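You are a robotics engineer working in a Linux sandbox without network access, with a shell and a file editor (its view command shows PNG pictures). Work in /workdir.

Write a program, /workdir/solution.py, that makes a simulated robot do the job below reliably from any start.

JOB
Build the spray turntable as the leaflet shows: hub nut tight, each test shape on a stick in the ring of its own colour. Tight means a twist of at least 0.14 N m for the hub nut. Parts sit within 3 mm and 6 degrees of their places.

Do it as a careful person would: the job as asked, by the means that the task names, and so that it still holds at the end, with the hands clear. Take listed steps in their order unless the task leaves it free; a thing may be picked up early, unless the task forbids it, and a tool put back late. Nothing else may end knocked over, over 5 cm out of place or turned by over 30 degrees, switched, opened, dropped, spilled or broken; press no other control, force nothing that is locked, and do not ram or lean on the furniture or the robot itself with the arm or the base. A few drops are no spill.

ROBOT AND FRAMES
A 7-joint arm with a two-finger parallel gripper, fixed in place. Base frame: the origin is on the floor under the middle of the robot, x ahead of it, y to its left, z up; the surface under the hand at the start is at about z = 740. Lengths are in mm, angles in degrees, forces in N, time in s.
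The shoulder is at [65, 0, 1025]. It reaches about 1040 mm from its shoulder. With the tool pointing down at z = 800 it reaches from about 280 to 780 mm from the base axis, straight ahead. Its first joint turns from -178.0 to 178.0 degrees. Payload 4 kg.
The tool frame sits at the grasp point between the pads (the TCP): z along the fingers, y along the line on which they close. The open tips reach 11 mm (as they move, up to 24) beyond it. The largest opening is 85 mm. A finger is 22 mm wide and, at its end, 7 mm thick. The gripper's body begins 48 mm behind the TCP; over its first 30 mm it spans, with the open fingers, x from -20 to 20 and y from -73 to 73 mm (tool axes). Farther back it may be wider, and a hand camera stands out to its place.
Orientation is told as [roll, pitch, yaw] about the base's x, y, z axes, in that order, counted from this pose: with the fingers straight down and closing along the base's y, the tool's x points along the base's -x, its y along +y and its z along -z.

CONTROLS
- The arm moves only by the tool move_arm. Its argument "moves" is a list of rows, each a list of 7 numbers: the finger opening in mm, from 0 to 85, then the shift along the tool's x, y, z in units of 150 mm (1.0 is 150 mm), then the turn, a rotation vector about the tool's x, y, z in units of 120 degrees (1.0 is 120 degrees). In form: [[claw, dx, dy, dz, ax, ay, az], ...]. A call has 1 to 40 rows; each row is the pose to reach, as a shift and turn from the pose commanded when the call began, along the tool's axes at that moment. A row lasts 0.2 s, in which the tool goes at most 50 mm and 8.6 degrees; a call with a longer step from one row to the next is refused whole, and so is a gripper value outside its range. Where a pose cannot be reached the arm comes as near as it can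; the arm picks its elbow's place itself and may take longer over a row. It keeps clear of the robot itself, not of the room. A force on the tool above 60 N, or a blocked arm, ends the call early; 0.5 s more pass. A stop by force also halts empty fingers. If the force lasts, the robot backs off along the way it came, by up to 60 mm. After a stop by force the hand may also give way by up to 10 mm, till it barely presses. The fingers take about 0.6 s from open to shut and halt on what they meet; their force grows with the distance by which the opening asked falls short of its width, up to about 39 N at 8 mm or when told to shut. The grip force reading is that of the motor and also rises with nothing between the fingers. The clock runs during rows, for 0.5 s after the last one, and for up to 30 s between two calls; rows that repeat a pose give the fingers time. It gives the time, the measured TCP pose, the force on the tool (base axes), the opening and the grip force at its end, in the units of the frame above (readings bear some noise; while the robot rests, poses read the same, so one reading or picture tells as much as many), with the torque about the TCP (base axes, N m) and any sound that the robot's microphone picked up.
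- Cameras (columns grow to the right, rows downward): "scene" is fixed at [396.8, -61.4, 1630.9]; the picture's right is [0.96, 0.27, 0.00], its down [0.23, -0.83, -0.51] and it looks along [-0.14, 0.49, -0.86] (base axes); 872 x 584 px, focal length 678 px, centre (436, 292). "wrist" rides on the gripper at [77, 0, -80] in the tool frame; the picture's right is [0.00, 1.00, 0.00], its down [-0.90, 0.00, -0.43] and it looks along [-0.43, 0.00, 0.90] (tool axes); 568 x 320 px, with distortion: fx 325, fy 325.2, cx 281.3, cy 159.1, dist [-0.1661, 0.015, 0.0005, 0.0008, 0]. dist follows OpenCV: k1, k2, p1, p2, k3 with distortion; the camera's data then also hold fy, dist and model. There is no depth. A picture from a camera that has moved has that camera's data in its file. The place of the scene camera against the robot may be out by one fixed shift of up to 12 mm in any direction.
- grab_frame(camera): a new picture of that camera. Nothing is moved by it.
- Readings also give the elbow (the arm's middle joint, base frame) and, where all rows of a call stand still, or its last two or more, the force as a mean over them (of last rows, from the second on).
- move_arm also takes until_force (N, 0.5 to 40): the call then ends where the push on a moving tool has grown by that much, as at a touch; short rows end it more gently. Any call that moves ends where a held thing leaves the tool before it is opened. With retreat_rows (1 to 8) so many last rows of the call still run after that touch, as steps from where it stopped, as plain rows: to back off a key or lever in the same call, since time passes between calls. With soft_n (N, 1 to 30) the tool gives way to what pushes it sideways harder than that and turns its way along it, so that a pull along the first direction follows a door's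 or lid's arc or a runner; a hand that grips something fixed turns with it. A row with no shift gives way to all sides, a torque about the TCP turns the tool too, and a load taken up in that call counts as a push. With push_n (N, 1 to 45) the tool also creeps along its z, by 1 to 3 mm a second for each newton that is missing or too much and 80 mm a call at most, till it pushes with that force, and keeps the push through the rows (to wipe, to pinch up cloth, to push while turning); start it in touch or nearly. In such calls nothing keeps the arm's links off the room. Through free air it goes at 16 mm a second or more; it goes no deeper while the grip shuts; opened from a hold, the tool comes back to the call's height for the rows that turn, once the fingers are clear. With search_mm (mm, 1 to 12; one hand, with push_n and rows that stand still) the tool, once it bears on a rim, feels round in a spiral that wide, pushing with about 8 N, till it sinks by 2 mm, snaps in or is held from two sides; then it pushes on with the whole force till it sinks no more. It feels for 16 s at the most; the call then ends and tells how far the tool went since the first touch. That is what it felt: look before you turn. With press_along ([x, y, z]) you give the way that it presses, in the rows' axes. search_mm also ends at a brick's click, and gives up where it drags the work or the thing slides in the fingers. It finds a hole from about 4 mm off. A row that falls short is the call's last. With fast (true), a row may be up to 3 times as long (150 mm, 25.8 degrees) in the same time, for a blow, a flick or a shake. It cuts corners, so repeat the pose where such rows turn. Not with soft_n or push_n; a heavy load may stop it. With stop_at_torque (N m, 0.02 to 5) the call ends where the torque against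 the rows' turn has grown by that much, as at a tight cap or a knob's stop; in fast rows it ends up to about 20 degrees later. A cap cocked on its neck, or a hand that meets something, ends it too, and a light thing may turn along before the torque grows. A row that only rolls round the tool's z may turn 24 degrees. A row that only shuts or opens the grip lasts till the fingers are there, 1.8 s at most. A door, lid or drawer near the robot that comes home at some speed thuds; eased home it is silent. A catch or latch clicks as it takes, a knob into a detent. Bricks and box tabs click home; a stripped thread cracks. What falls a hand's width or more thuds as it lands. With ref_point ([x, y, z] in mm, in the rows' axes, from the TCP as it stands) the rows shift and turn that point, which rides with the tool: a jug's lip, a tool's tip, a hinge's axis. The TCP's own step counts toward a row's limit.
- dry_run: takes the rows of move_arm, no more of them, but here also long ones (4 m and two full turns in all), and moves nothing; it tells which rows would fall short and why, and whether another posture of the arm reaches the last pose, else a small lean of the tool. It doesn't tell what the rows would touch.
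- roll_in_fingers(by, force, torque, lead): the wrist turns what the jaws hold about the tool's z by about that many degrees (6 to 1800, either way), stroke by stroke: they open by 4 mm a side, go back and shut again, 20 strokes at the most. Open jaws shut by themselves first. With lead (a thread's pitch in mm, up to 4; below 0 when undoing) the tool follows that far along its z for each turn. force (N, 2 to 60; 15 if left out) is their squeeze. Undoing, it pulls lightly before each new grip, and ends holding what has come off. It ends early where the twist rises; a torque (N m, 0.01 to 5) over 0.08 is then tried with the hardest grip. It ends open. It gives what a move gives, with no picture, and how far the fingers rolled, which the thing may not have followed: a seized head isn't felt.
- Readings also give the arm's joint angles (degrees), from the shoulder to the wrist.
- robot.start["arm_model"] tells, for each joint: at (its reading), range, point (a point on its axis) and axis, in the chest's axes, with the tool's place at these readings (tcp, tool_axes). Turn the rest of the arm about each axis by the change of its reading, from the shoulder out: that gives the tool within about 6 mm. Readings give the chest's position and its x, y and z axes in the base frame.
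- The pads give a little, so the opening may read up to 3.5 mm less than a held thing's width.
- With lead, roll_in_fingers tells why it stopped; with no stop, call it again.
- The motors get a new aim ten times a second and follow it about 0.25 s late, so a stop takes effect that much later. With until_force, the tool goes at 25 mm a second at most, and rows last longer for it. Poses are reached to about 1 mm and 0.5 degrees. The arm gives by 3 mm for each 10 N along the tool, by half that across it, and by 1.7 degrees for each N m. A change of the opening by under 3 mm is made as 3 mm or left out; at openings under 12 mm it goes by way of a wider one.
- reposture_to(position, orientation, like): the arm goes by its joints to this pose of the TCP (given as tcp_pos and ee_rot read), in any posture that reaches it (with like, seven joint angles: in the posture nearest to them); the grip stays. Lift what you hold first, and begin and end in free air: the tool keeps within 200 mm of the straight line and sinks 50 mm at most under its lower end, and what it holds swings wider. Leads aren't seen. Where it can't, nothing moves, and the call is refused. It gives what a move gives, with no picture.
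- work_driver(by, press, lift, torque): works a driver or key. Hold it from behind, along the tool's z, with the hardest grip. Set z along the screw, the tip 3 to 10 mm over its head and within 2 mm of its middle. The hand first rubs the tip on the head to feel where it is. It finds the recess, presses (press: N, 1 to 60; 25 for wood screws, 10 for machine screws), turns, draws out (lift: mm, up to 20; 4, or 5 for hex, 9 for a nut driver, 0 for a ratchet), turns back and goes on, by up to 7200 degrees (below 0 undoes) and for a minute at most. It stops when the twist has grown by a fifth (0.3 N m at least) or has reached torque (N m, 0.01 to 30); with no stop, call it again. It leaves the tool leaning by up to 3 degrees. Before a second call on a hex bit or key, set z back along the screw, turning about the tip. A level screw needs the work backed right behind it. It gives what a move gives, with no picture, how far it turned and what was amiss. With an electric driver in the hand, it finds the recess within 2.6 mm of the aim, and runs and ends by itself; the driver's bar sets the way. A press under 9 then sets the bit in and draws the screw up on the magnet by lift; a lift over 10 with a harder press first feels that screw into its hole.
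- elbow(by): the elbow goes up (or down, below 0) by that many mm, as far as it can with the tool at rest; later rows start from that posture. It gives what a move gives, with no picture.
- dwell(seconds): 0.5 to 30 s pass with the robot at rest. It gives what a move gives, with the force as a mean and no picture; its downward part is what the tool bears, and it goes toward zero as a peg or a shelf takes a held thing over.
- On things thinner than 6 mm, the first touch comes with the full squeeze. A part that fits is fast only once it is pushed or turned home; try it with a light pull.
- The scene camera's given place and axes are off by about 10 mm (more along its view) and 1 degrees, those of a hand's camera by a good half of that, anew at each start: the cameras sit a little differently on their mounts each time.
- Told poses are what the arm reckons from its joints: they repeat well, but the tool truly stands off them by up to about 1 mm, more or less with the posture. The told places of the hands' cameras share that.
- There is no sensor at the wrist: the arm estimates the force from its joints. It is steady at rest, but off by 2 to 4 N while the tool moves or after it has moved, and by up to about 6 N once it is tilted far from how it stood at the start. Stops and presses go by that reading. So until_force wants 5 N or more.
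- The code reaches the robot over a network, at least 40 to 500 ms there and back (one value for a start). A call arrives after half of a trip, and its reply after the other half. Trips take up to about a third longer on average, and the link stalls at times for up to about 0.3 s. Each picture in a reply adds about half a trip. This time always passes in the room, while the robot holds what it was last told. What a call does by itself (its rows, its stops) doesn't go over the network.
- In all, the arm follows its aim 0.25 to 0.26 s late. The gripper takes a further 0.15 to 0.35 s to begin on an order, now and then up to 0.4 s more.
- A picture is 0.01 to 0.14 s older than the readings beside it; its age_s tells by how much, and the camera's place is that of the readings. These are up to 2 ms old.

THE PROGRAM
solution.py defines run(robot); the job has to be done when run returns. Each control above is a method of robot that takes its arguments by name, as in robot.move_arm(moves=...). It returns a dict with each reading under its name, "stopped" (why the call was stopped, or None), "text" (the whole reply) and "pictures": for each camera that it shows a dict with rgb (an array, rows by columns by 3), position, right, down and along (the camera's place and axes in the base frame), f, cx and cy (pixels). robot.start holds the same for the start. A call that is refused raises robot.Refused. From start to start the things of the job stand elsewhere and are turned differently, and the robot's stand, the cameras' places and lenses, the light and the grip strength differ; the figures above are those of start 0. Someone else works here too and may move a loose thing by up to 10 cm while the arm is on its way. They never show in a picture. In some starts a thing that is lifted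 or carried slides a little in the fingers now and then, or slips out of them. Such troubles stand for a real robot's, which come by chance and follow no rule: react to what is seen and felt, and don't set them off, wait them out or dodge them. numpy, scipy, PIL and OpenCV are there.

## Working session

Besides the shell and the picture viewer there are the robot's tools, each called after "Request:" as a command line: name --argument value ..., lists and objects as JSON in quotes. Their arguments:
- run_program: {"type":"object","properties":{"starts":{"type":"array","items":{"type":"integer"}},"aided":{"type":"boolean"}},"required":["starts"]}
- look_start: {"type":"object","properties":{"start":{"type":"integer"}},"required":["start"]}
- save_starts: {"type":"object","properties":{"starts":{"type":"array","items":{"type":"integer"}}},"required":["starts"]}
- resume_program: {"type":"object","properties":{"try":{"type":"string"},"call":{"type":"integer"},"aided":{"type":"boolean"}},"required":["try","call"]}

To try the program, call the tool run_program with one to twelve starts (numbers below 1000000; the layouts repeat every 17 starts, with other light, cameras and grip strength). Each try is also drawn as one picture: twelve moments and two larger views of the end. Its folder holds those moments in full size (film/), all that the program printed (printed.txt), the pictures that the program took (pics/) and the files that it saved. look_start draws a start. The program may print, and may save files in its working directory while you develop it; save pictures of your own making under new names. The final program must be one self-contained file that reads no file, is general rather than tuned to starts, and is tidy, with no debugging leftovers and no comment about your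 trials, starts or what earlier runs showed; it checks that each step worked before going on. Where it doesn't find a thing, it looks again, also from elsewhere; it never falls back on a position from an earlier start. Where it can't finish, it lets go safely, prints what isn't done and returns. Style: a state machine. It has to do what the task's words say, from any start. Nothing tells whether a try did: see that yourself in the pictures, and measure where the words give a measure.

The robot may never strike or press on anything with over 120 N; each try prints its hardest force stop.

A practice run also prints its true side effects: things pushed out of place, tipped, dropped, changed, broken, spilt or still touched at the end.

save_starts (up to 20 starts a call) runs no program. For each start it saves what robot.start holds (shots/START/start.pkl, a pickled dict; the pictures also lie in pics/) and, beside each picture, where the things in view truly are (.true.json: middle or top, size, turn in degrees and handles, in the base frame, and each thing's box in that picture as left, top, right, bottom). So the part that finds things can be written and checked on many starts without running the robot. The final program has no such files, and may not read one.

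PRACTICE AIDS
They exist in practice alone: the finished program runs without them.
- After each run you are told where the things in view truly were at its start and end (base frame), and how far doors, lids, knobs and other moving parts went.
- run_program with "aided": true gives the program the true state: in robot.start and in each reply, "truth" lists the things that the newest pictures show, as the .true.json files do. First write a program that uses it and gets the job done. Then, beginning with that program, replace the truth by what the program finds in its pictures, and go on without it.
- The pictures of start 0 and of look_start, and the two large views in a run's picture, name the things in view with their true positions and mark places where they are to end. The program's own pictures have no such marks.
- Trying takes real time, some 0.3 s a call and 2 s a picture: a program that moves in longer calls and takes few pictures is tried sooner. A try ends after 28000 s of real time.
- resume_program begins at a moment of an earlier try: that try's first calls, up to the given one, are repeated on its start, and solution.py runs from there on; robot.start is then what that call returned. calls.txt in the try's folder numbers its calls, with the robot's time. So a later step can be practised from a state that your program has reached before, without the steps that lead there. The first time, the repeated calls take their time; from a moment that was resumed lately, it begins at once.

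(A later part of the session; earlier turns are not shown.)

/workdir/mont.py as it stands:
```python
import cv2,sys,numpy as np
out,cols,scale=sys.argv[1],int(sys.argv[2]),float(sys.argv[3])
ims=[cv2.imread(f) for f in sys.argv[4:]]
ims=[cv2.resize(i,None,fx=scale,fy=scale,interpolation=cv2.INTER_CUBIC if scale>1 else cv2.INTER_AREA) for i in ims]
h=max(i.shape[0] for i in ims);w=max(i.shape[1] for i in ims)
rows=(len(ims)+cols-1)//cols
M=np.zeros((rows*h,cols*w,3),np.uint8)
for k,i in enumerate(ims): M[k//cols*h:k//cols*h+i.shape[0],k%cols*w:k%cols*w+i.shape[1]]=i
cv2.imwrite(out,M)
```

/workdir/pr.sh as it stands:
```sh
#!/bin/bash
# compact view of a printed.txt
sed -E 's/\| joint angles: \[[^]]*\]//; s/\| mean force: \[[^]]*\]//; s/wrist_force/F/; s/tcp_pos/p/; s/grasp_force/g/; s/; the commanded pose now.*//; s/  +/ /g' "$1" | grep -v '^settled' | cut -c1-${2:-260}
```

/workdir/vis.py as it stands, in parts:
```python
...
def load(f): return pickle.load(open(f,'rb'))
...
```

View /workdir/v/sc_a.png

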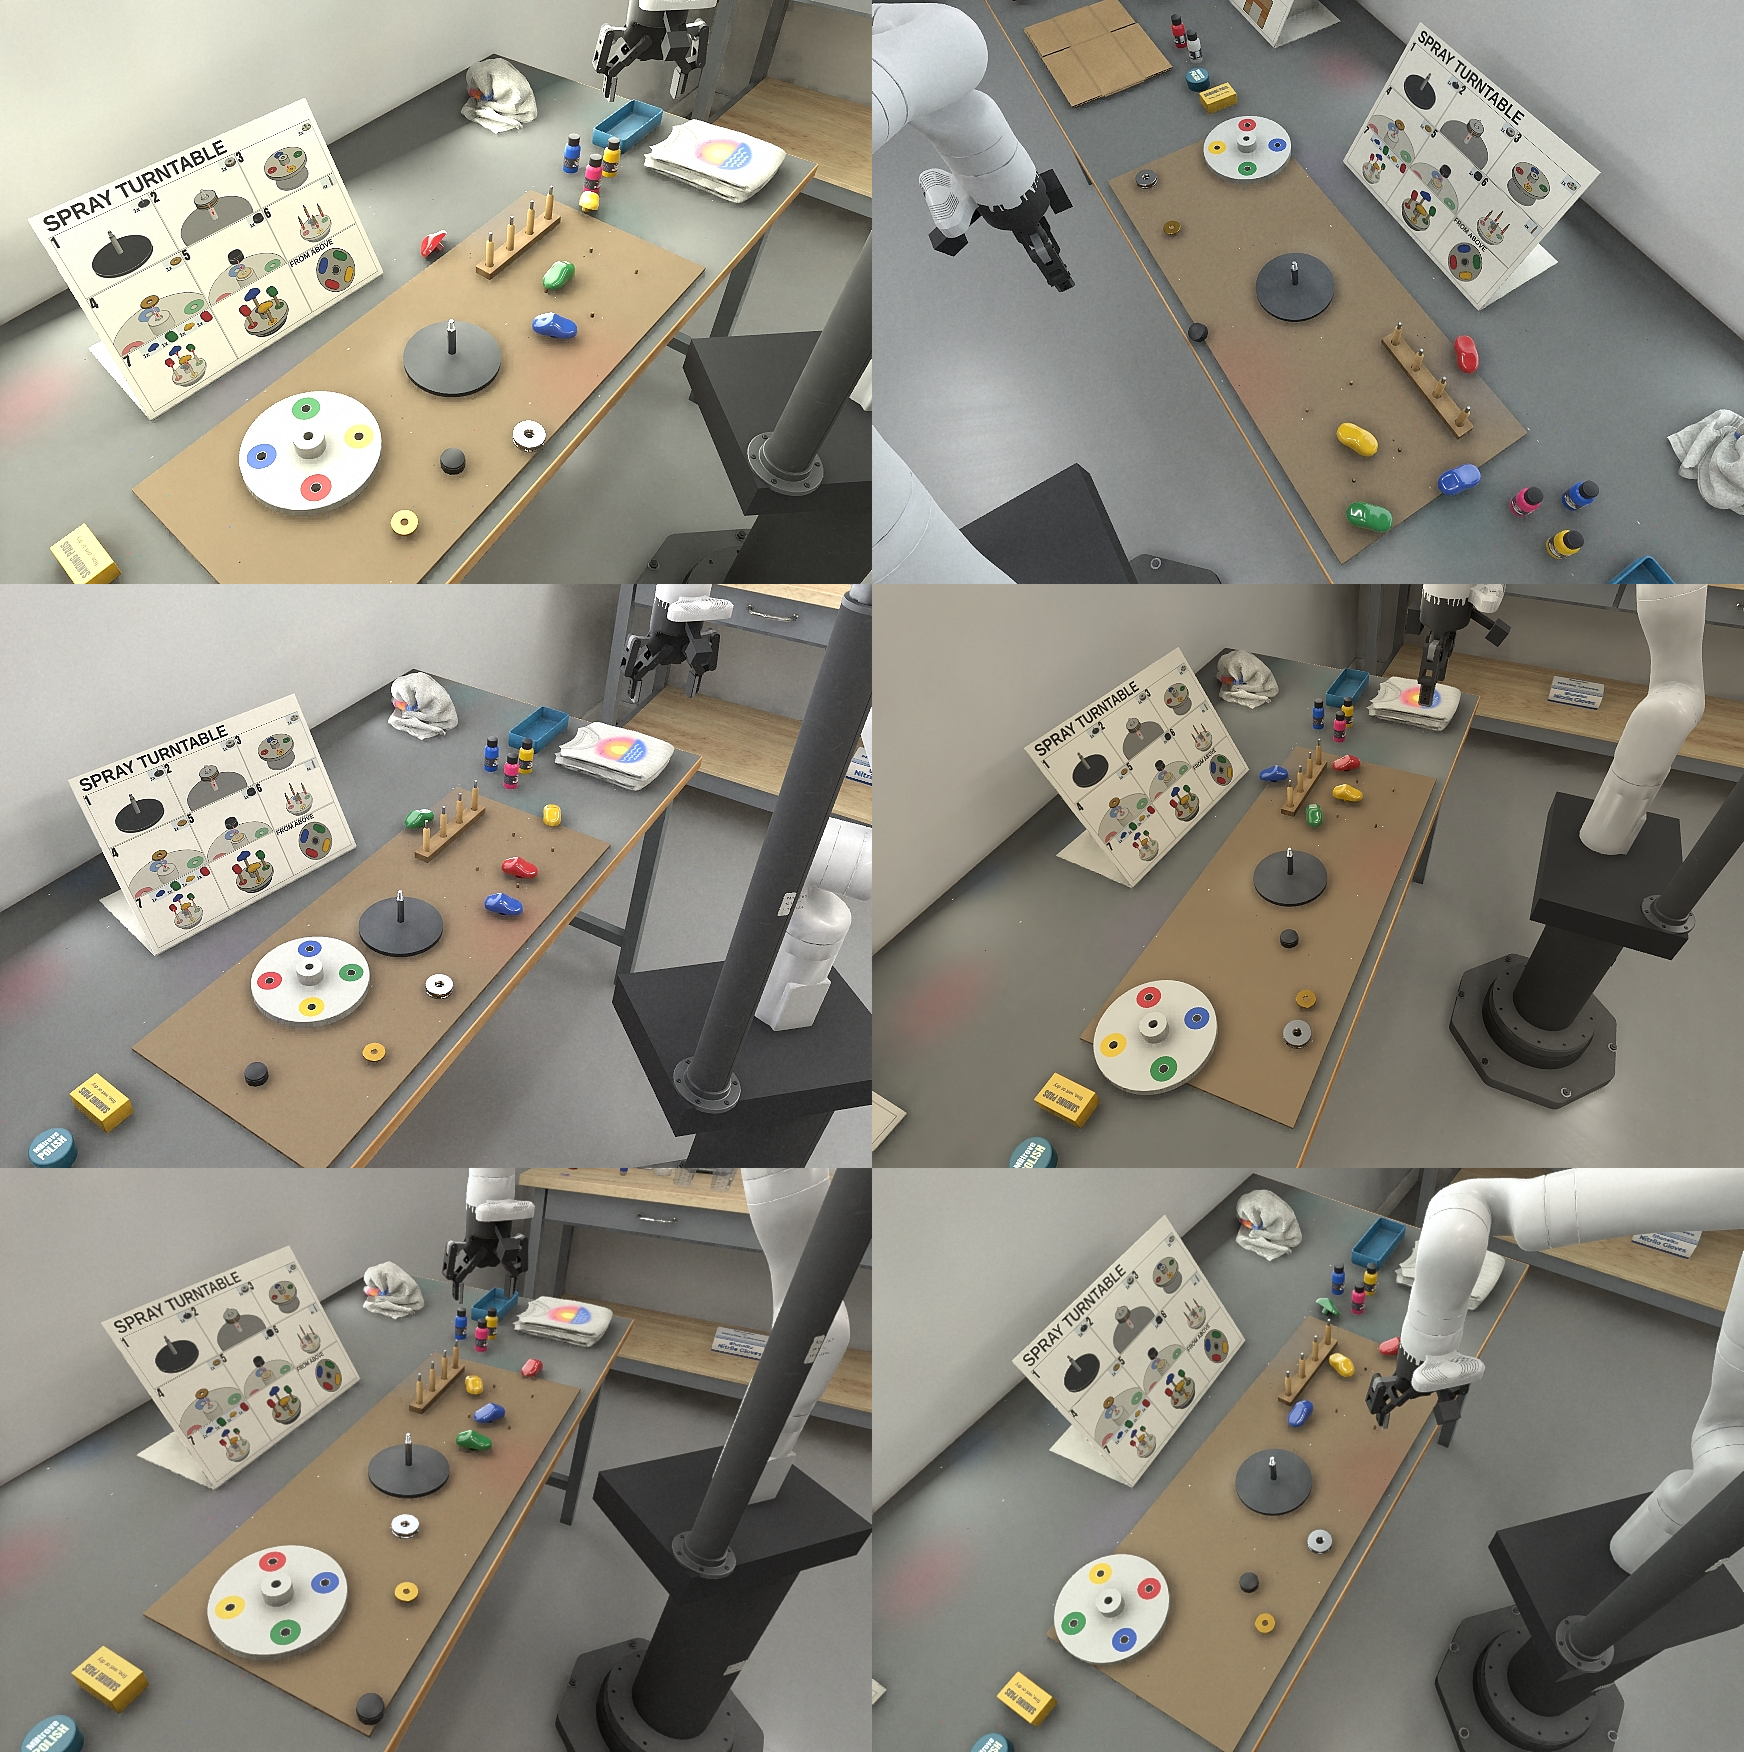

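View /workdir/v/sc_b.png

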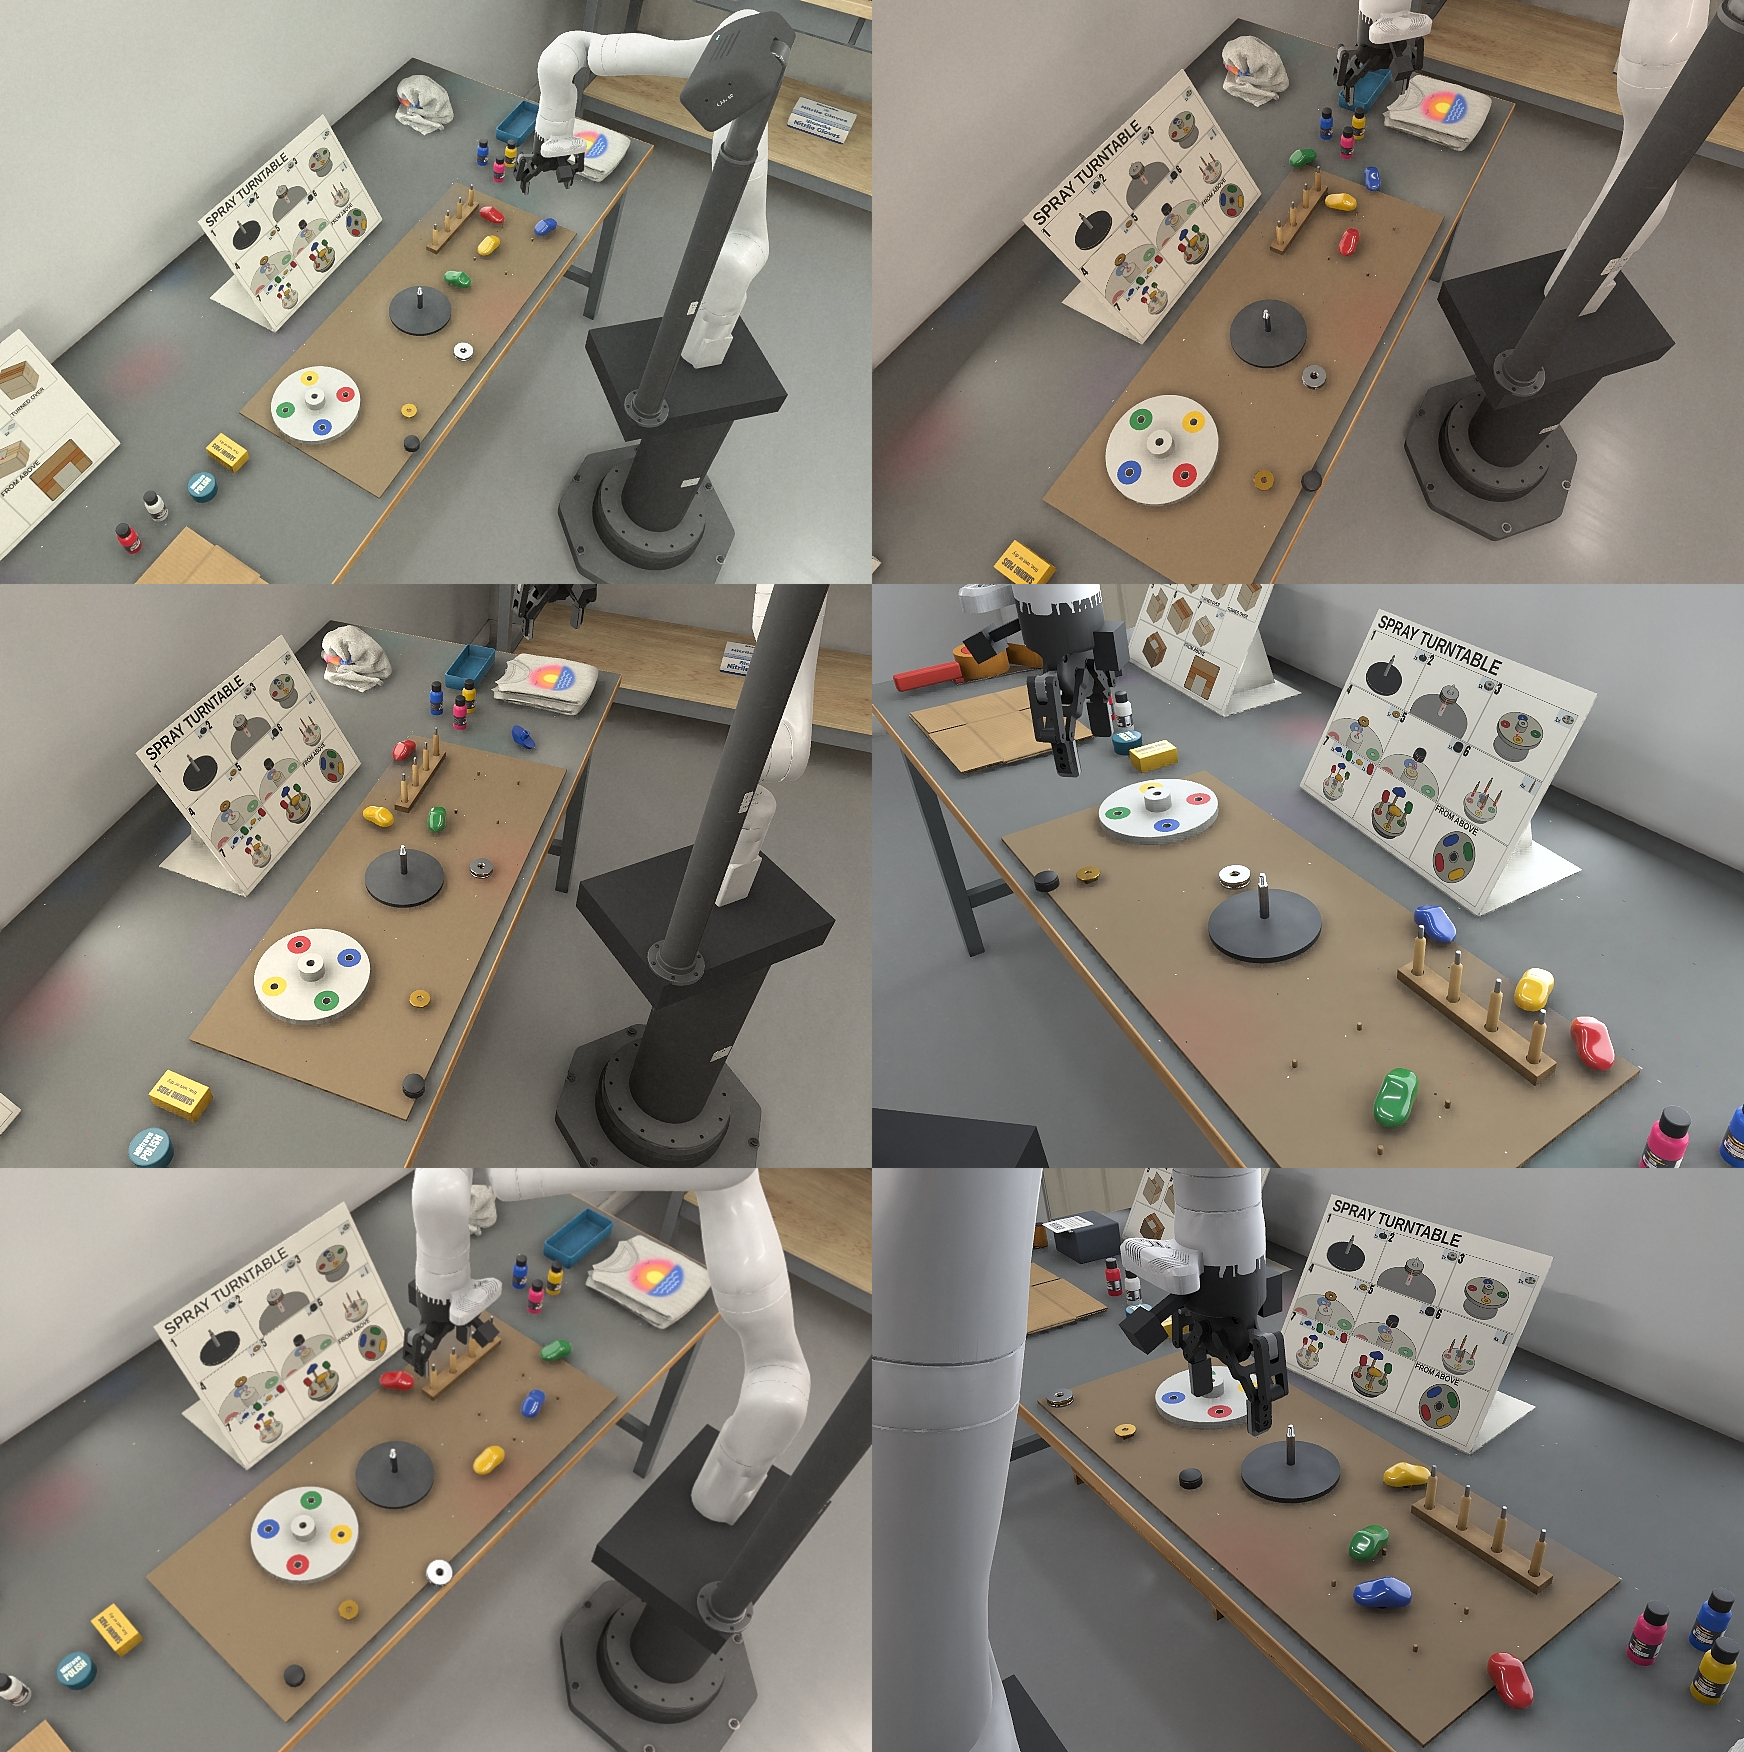

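View /workdir/v/sc_c.png

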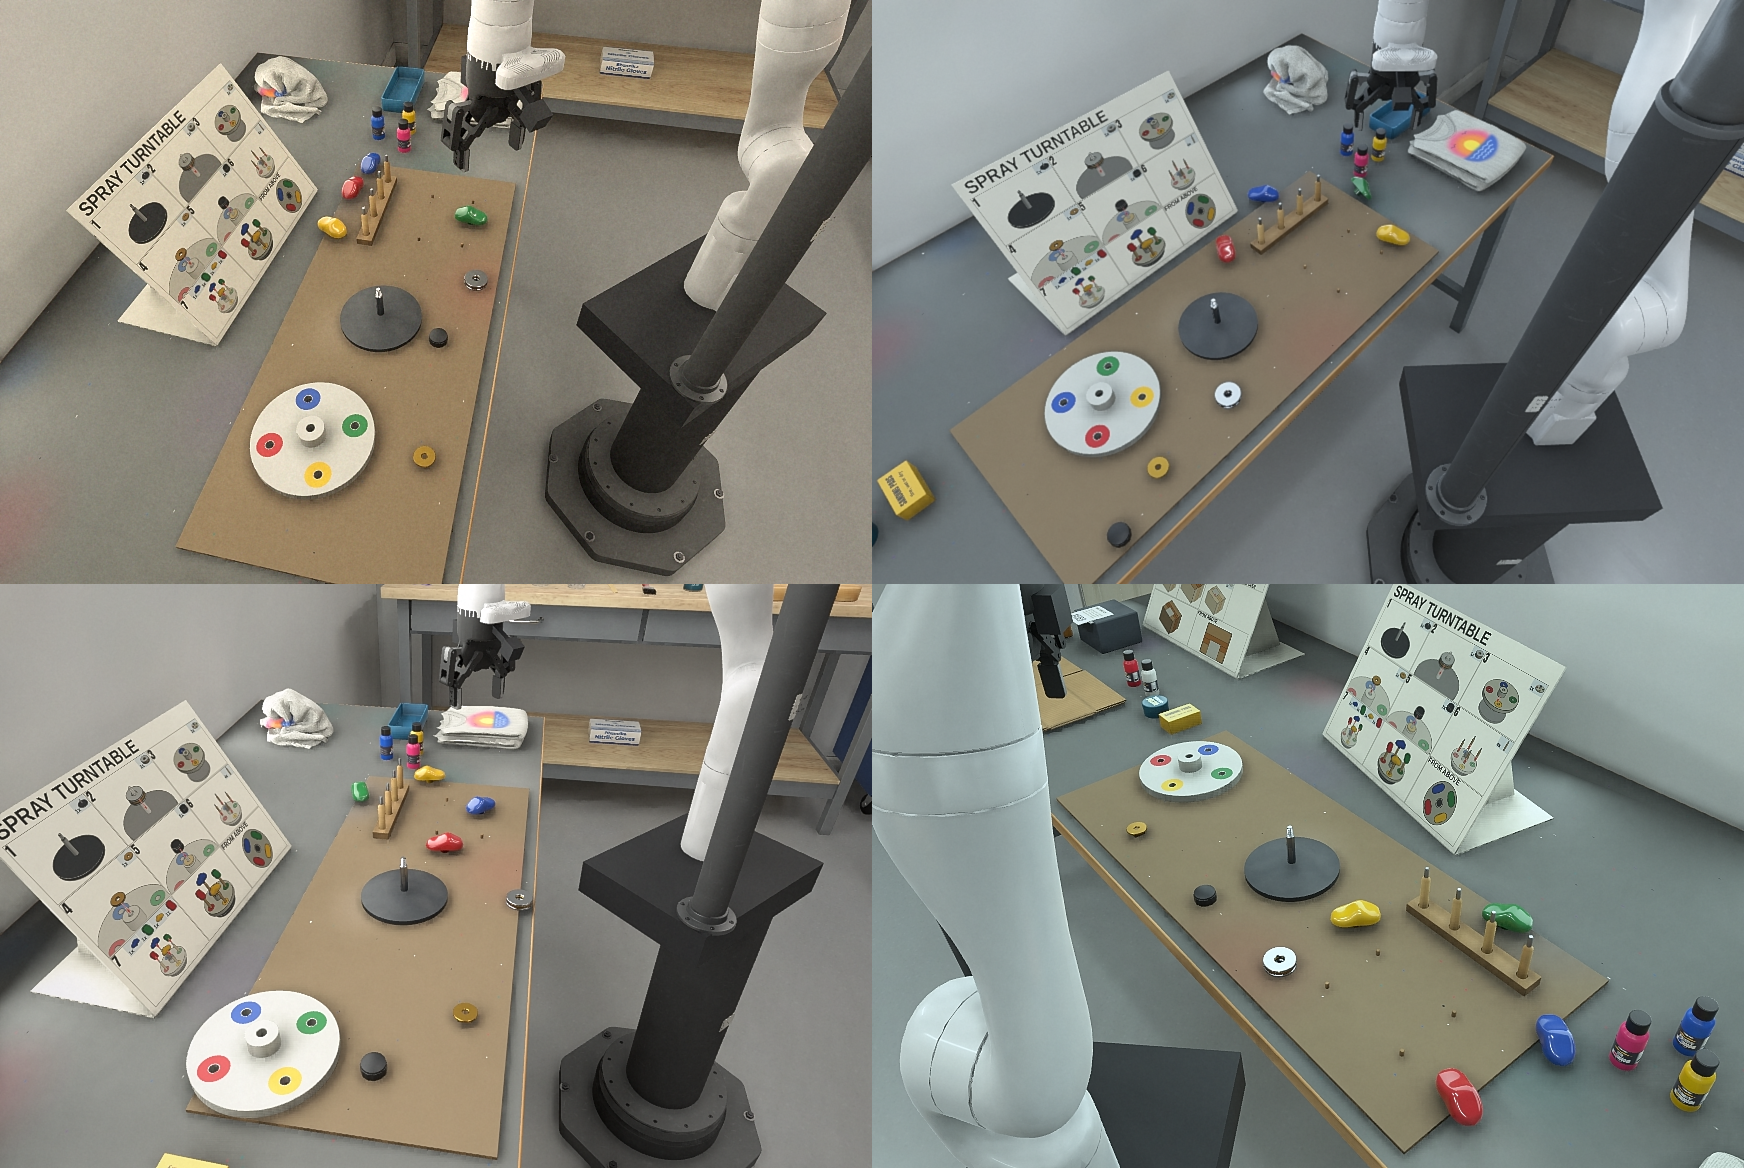

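```bash
cd /workdir; ls runs runs/010_start9; ./pr.sh runs/010_start9/printed.txt 230 | head -70; sed -n '/^def run/,$p' solution.py; tail -30 runs/009_start9/calls.txt | cut -c1-200
```

```text
runs:
002_start1
003_start11
004_start11
005_start11
006_start11
007_start9
008_start9
009_start9
010_start9

runs/010_start9:
c0.pkl
c0.png
c1.pkl
c1.png
c2.pkl
c2.png
c3.pkl
c3.png
c4.pkl
c4.png
c5.pkl
c5.png
calls.txt
film
film.png
hand0.pkl
hand0.png
hand1.pkl
hand1.png
hand2.pkl
hand2.png
hand3.pkl
hand3.png
hand4.pkl
hand4.png
hand5.pkl
hand5.png
hand6.pkl
hand6.png
hand7.pkl
hand7.png
pics
printed.txt
solution.py
t0.pkl
t0.png
t1.pkl
t1.png
up00.pkl
up00.png
up01.pkl
up01.png
up02.pkl
up02.png
up03.pkl
up03.png
up04.pkl
up04.png
up05.pkl
up05.png
up06.pkl
up06.png
up07.pkl
up07.png
up08.pkl
up08.png
up09.pkl
up09.png
up10.pkl
up10.png
up11.pkl
up11.png
up12.pkl
up12.png
up13.pkl
up13.png
up14.pkl
up14.png
go [225.5 499. 930. ] [ 0. 0. -177.] -> t: 378.6 | p: [225.3, 499.9, 929.8] | ee_rot: [0.0, 0.2, -176.9] | F: [0.3, -0.8, -2.1] | torque: [0.24, -0.14, -0.03] | width: 50.4 | g: 0.0 
go [225.5 499. 930. ] [ 0. 0. -87.] -> t: 381.9 | p: [225.9, 498.5, 929.1] | ee_rot: [-0.3, -0.2, -87.1] | F: [0.0, 0.6, -1.1] | torque: [0.06, -0.24, -0.15] | width: 50.4 | g: 0.1 
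go [453. 489. 920.] [ 0. 0. -151.] -> t: 384.5 | p: [453.3, 488.6, 920.9] | ee_rot: [0.1, -0.1, -151.0] | F: [0.6, -0.1, 0.0] | torque: [0.09, -0.17, -0.05] | width: 55.2 | g: 0.0 
go [453. 489. 810.] [ 0. 0. -151.] -> t: 385.9 | p: [452.6, 490.0, 809.2] | ee_rot: [-0.1, 0.2, -150.9] | F: [1.9, -0.8, 1.1] | torque: [0.12, 0.12, -0.07] | width: 55.2 | g: 0.1 
go [453. 489. 775.] [ 0. 0. -151.] -> t: 387.0 | p: [452.8, 489.1, 775.1] | ee_rot: [-0.1, 0.1, -151.4] | F: [-0.1, -0.3, -0.7] | torque: [0.14, -0.13, -0.11] | width: 55.2 | g: 0.1 
go [453. 489. 775.] [ 0. 0. -151.] -> t: 388.5 | p: [452.8, 489.2, 775.6] | ee_rot: [-0.1, 0.1, -150.9] | F: [0.1, 1.1, 1.3] | torque: [-0.14, -0.3, 0.0] | width: 33.9 | g: 43.0 
 TRUTH test shape [634.0, 364.0, 763.0] -52.0 0 [746.0, 780.0]
 TRUTH test shape [453.0, 490.0, 763.0] 29.0 0 [746.0, 781.0]
 TRUTH test shape [402.0, 389.0, 763.0] -28.0 0 [746.0, 780.0]
 TRUTH test shape [580.0, 110.0, 754.0] -169.0 155 [723.0, 785.0]
go [453. 489. 920.] [ 0. 0. -151.] -> t: 390.3 | p: [453.6, 489.4, 920.6] | ee_rot: [0.0, -0.1, -150.9] | F: [0.1, -0.6, -0.6] | torque: [0.13, -0.25, -0.17] | width: 33.9 | g: 44.1 
go [225.5 499. 920. ] [ 0. 0. -87.] -> t: 392.8 | p: [225.2, 498.5, 919.7] | ee_rot: [-0.1, 0.0, -87.0] | F: [1.6, 0.2, -0.5] | torque: [0.05, 0.03, 0.0] | width: 33.9 | g: 43.6 
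go [225.5 499. 888. ] [ 0. 0. -87.] -> t: 393.8 | p: [226.1, 498.4, 887.8] | ee_rot: [-0.1, -0.1, -87.1] | F: [0.6, -0.4, -1.4] | torque: [0.01, -0.12, -0.06] | width: 33.9 | g: 43.6 
 TRUTH holding stick [226.0, 499.0, 815.0] -89.0 2 [775.0, 855.0]
 TRUTH holding stick [517.0, 386.0, 785.0] -45.0 0 [746.0, 825.0]
 TRUTH test shape [225.0, 499.0, 876.0] 94.0 0 [858.0, 893.0]
 TRUTH holding stick [556.0, 347.0, 785.0] -45.0 0 [746.0, 825.0]
 TRUTH test shape [402.0, 389.0, 763.0] -28.0 0 [746.0, 780.0]
 TRUTH holding stick [594.0, 308.0, 785.0] -45.0 0 [746.0, 825.0]
 TRUTH test shape [580.0, 110.0, 754.0] -169.0 155 [723.0, 785.0]
go [225.5 499. 860. ] [ 0. 0. -87.] {'until_force': 8} -> t: 398.6 | p: [226.0, 501.2, 872.2] | ee_rot: [0.4, 0.7, -87.1] | F: [0.2, -0.9, 2.0] | torque: [0.23, -0.19, -0.09] | width: 33.9 | g: 43.8 | stopped in row 2: the force o
 TRUTH platter [289.0, 501.0, 793.0] 137.0 2 [770.0, 816.0]
 TRUTH holding stick [227.0, 500.0, 815.0] -89.0 2 [775.0, 855.0]
 TRUTH holding stick [517.0, 386.0, 785.0] -45.0 0 [746.0, 825.0]
 TRUTH test shape [226.0, 501.0, 860.0] 93.0 1 [842.0, 877.0]
 TRUTH holding stick [556.0, 347.0, 785.0] -45.0 0 [746.0, 825.0]
 TRUTH test shape [402.0, 389.0, 763.0] -28.0 0 [746.0, 780.0]
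 TRUTH holding stick [594.0, 308.0, 785.0] -45.0 0 [746.0, 825.0]
 TRUTH test shape [580.0, 110.0, 754.0] -169.0 155 [723.0, 785.0]
go [226. 501.2 866.2] [ 0. 0. -87.] -> t: 400.2 | p: [226.1, 502.0, 871.6] | ee_rot: [0.1, 0.1, -87.1] | F: [0.0, 0.8, 11.1] | torque: [-0.05, -0.11, -0.03] | width: 33.9 | g: 43.7 
 TRUTH platter [289.0, 501.0, 793.0] 136.0 2 [770.0, 816.0]
 TRUTH holding stick [227.0, 501.0, 814.0] -89.0 3 [775.0, 854.0]
 TRUTH holding stick [517.0, 386.0, 785.0] -45.0 0 [746.0, 825.0]
 TRUTH test shape [226.0, 502.0, 859.0] 93.0 0 [842.0, 876.0]
 TRUTH holding stick [556.0, 347.0, 785.0] -45.0 0 [746.0, 825.0]
 TRUTH test shape [402.0, 389.0, 763.0] -28.0 0 [746.0, 780.0]
 TRUTH holding stick [594.0, 308.0, 785.0] -45.0 0 [746.0, 825.0]
 TRUTH test shape [580.0, 110.0, 754.0] -169.0 155 [723.0, 785.0]
go [226.1 502. 877.6] [ 0. 0. -87.] -> t: 401.7 | p: [225.7, 500.9, 872.0] | ee_rot: [0.0, -0.2, -87.1] | F: [0.7, 1.3, 0.4] | torque: [-0.07, -0.06, -0.04] | width: 33.9 | g: 43.6 
 TRUTH platter [289.0, 501.0, 793.0] 136.0 2 [770.0, 816.0]
 TRUTH holding stick [226.0, 500.0, 815.0] -89.0 2 [775.0, 855.0]
 TRUTH holding stick [517.0, 386.0, 785.0] -45.0 0 [746.0, 825.0]
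 TRUTH test shape [225.0, 501.0, 860.0] 93.0 0 [842.0, 877.0]
 TRUTH holding stick [556.0, 347.0, 785.0] -45.0 0 [746.0, 825.0]
 TRUTH test shape [402.0, 389.0, 763.0] -28.0 0 [746.0, 780.0]
 TRUTH holding stick [594.0, 308.0, 785.0] -45.0 0 [746.0, 825.0]
 TRUTH test shape [580.0, 110.0, 754.0] -169.0 155 [723.0, 785.0]
go [225.7 500.9 872. ] [ 0. 0. -87.] -> t: 403.2 | p: [225.7, 500.9, 871.9] | ee_rot: [0.0, -0.2, -87.1] | F: [0.7, 1.3, -0.6] | torque: [-0.06, -0.07, -0.05] | width: 49.9 | g: 0.0 
go [225.5 499. 940. ] [ 0. 0. -87.] -> t: 404.4 | p: [225.8, 498.3, 940.1] | ee_rot: [-0.3, 0.4, -86.6] | F: [-0.5, 0.1, -1.2] | torque: [0.07, -0.3, 0.0] | width: 49.9 | g: 0.0 
 TRUTH platter [289.0, 501.0, 793.0] 136.0 2 [770.0, 816.0]
 TRUTH holding stick [223.0, 497.0, 815.0] -88.0 8 [775.0, 855.0]
 TRUTH test shape [634.0, 364.0, 763.0] -52.0 0 [746.0, 780.0]
 TRUTH holding stick [517.0, 386.0, 785.0] -45.0 0 [746.0, 825.0]
 TRUTH test shape [218.0, 493.0, 859.0] 94.0 13 [835.0, 884.0]
 TRUTH holding stick [556.0, 347.0, 785.0] -45.0 0 [746.0, 825.0]
 TRUTH test shape [402.0, 389.0, 763.0] -28.0 0 [746.0, 780.0]
 TRUTH holding stick [594.0, 308.0, 785.0] -45.0 0 [746.0, 825.0]
 TRUTH test shape [580.0, 110.0, 754.0] -169.0 155 [723.0, 785.0]
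go [500. 200. 950.] [ 0. 0. -150.] -> t: 407.7 | p: [499.8, 199.7, 951.3] | ee_rot: [0.2, 0.1, -149.9] | F: [-0.5, 0.8, -0.5] | torque: [0.07, -0.22, -0.06] | width: 85.1 | g: 0.1 
def run(robot):
    robot.start=robot.move_arm(moves=[[50,0,0,0,0,0,0]])
    a=Arm(robot); a.claw=50
    F=np.array([288.5,500.6,0]); H=np.array([225.5,499,0])
    a.go(H+[0,0,930],rot_of([0,0,-177])); a.snap('t0'); a.go(H+[0,0,930],rot_of([0,0,-87])); a.snap('t1')
    C=np.array([453,489,0.]); Rc=rot_of([0,0,29-180])
    a.go(C+[0,0,920],Rc,claw=55); a.go(C+[0,0,810]); a.snap('c0'); settle(a,C+[0,0,775]); a.go(claw=20,hold=4); a.snap('c1');tr(a,'test shape')
    a.go(C+[0,0,920]); a.snap('c2')
    a.go(H+[0,0,920],rot_of([0,0,273-180-180])); settle(a,H+[0,0,859+29]); a.snap('c3'); tr(a,'test shape','holding stick')
    a.go(H+[0,0,860],until_force=8); a.snap('c4'); tr(a,'test shape','holding stick','platter')
    a.go(a.p+[0,0,-6],hold=3); tr(a,'test shape','holding stick','platter')
    a.go(a.p+[0,0,6],hold=3); tr(a,'test shape','holding stick','platter')
    a.go(a.p,claw=50,hold=3); a.go(H+[0,0,940]); a.snap('c5'); tr(a,'test shape','holding stick','platter')
    a.go([500,200,950],rot_of([0,0,-150]),claw=85)
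    k=0
    for dist,az,lean in [(160,az,l) for az,l in ((0,10),(90,10),(-90,10),(0,40),(45,40),(90,40),(135,40),(180,40),(-45,40),(-90,40),(-135,40))]+[(170,az,l) for az,l in ((180,62),(140,62),(-135,62),(-100,62))]:
        p,R=view_pose([580,110,754],dist,az,lean)
        if not ok(p,R) or not ok(p+[0,0,80],R): print('skip',az,lean); continue
        a.verbose=False; a.go(p+[0,0,80],R); a.go(p,R,hold=2); a.snap(f'up{k:02d}'); k+=1; a.go(p+[0,0,80],R,hold=0)
    a.go([500,200,950],rot_of([0,0,-150]))
    for k,(yaw,w) in enumerate(((-20,85),(-20,34),(-110,85),(-110,50),(-110,34),(-110,12),(-200,85),(-65,85))):
        a.go([-100,500,1100],rot_of([0,0,yaw]),claw=w,hold=4); a.snap(f'hand{k}','scene')
159 333.0 s move_arm
160 334.5 s dwell
161 336.1 s dwell
162 338.2 s move_arm
163 339.4 s move_arm
164 339.4 s grab_frame
165 340.6 s move_arm
166 342.2 s move_arm
167 342.2 s grab_frame
168 343.7 s move_arm
169 343.7 s grab_frame
170 345.9 s move_arm
171 347.1 s move_arm
172 348.1 s move_arm
173 349.0 s move_arm
174 350.0 s move_arm
175 350.0 s grab_frame
176 350.1 s grab_frame
177 352.0 s move_arm
178 352.1 s grab_frame
179 352.2 s grab_frame
180 369.5 s move_arm
181 369.6 s grab_frame
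182 369.7 s grab_frame
183 371.9 s move_arm
184 371.9 s grab_frame
185 374.7 s move_arm
186 376.0 s move_arm
187 376.1 s grab_frame
188 376.2 s grab_frame
```

```bash
cd /workdir; python mont.py v/m.png 2 1.5 runs/010_start9/{t0,t1,c0,c2,c3,c5}.png; cat runs/010_start9/calls.txt | sed -n 186,230p | tr '\n' ';'; cat runs/009_start9/solution.py | sed -n '/^def run/,$p'; python - <<E
import pickle
d=pickle.load(open('runs/010_start9/c5.pkl','rb'))
print(d.keys()); print(d['truth'])
E
```

```text
186 376.0 s move_arm;187 376.1 s grab_frame;188 376.2 s grab_frame;189 377.6 s move_arm;190 378.6 s move_arm;191 378.6 s grab_frame;192 381.9 s move_arm;193 381.9 s grab_frame;194 384.5 s move_arm;195 385.9 s move_arm;196 386.0 s grab_frame;197 387.0 s move_arm;198 388.5 s move_arm;199 388.6 s grab_frame;200 388.7 s grab_frame;201 390.3 s move_arm;202 390.4 s grab_frame;203 392.8 s move_arm;204 393.8 s move_arm;205 394.7 s move_arm;206 395.7 s move_arm;207 396.6 s move_arm;208 396.7 s grab_frame;209 396.8 s grab_frame;210 398.6 s move_arm;211 398.7 s grab_frame;212 398.8 s grab_frame;213 400.2 s move_arm;214 400.3 s grab_frame;215 401.7 s move_arm;216 401.8 s grab_frame;217 403.2 s move_arm;218 404.4 s move_arm;219 404.4 s grab_frame;220 404.5 s grab_frame;221 407.7 s move_arm;222 409.6 s move_arm;223 411.2 s move_arm;224 411.3 s grab_frame;225 412.5 s move_arm;226 416.1 s move_arm;227 417.4 s move_arm;228 417.5 s grab_frame;229 418.5 s move_arm;230 423.0 s move_arm;def run(robot):
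    robot.start=robot.move_arm(moves=[[50,0,0,0,0,0,0]])
    a=Arm(robot); a.claw=50
    R=rot_of([0,0,-120])
    F=np.array([288.5,500.6,0])
    a.go(F+[0,0,920],R)
    def raw(tag,rows,**kw):
        p=a.p; R=a.R; r=robot.move_arm(moves=rows,**kw); a.last=r; a.sync(); print(tag,R.T@(a.p-p),r['tcp_pos'],r['ee_rot'],r['wrist_force'],r['torque'])
    for i in range(4): raw('zero',[[50,0,0,0,0,0,0]]*2)
    for d in (.3,.3,.3,.3,-.3,-.3,-.3,-.3,1,1,-1,-1,3,-3,3,-3): raw('x%.1f'%d,[[50,d/150,0,0,0,0,0]]*2)
    for d in (10,10,10,-10,-10,-10,10,-10): raw('z%.1f'%d,[[50,0,0,d/150,0,0,0]]*2)
    for d in (10,-10,10,-10): raw('zuf%.1f'%d,[[50,0,0,d/150,0,0,0]]*2,until_force=8)
    for i in range(2): r=robot.dwell(seconds=1); print(r['tcp_pos'],r['ee_rot'])
    S=np.array([477.6,424.6,0])
    Rs=rot_of([0,0,-135])
    a.go(S+[0,0,900],Rs,claw=30); a.go(S+[0,0,850]); a.snap('s0'); settle(a,S+[0,0,808]); a.go(claw=0,hold=4); a.snap('s1')
    a.go(S+[0,0,900]); a.snap('s2')
    H=F+Rz(183)@[62,0,0]
    a.go(H+[0,0,920],rot_of([0,0,3])@np.eye(3) if 0 else rot_of([0,0,-177])); settle(a,H+[0,0,795+62]); a.snap('s3'); tr(a,'holding stick','platter')
    a.go(H+[0,0,830],until_force=8); a.snap('s4'); tr(a,'holding stick','platter')
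    a.call('move_arm',moves=[[0,0,0,0,0,0,0]]*8,push_n=10,search_mm=3); a.snap('s5'); tr(a,'holding stick','platter')
    a.call('move_arm',moves=[[0,0,0,0,0,0,0]]*8,push_n=30); tr(a,'holding stick','platter')
    a.go(a.p,claw=30,hold=3); a.go(H+[0,0,920]); a.snap('s6'); tr(a,'holding stick','platter')
dict_keys(['stopped', 'text', 'taken', 'truth', 'pictures', 'last'])
[{'name': 'platter', 'centre': [289.0, 501.0, 793.0], 'size': [180.0, 180.0, 36.0], 'yaw': 136.0, 'tilt': 2, 'foot_top_z': [770.0, 816.0]}, {'name': 'washer', 'centre': [289.0, 501.0, 814.0], 'size': [32.0, 32.0, 3.0], 'yaw': -153.0, 'tilt': 1, 'foot_top_z': [812.0, 816.0]}, {'name': 'holding stick', 'centre': [223.0, 497.0, 815.0], 'size': [12.0, 12.0, 79.0], 'yaw': -88.0, 'tilt': 8, 'foot_top_z': [775.0, 855.0]}, {'name': 'test shape', 'centre': [634.0, 364.0, 763.0], 'size': [68.0, 34.0, 34.0], 'yaw': -52.0, 'tilt': 0, 'foot_top_z': [746.0, 780.0]}, {'name': 'holding stick', 'centre': [517.0, 386.0, 785.0], 'size': [12.0, 12.0, 79.0], 'yaw': -45.0, 'tilt': 0, 'foot_top_z': [746.0, 825.0]}, {'name': 'test shape', 'centre': [218.0, 493.0, 859.0], 'size': [68.0, 34.0, 34.0], 'yaw': 94.0, 'tilt': 13, 'foot_top_z': [835.0, 884.0]}, {'name': 'holding stick', 'centre': [556.0, 347.0, 785.0], 'size': [12.0, 12.0, 79.0], 'yaw': -45.0, 'tilt': 0, 'foot_top_z': [746.0, 825.0]}, {'name': 'test shape', 'centre': [402.0, 389.0, 763.0], 'size': [68.0, 34.0, 34.0], 'yaw': -28.0, 'tilt': 0, 'foot_top_z': [746.0, 780.0]}, {'name': 'holding stick', 'centre': [594.0, 308.0, 785.0], 'size': [12.0, 12.0, 79.0], 'yaw': -45.0, 'tilt': 0, 'foot_top_z': [746.0, 825.0]}, {'name': 'test shape', 'centre': [580.0, 110.0, 754.0], 'size': [68.0, 34.0, 34.0], 'yaw': -169.0, 'tilt': 155, 'foot_top_z': [723.0, 785.0]}, {'name': 'hub nut',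 'centre': [289.0, 501.0, 824.0], 'size': [32.0, 32.0, 17.0], 'yaw': 162.0, 'tilt': 0, 'foot_top_z': [816.0, 833.0]}, {'name': 'turntable foot', 'centre': [289.0, 501.0, 786.0], 'size': [140.0, 140.0, 80.0], 'yaw': -45.0, 'tilt': 0, 'foot_top_z': [746.0, 826.0]}, {'name': 'turntable board', 'centre': [282.0, 494.0, 750.0], 'size': [840.0, 350.0, 20.0], 'yaw': -45.0, 'tilt': 0, 'foot_top_z': [740.0, 760.0]}, {'name': 'turntable leaflet', 'centre': [575.0, 677.0, 873.0], 'size': [420.0, 193.0, 265.0], 'yaw': -47.0, 'tilt': 0, 'foot_top_z': [740.0, 1005.0]}]
```

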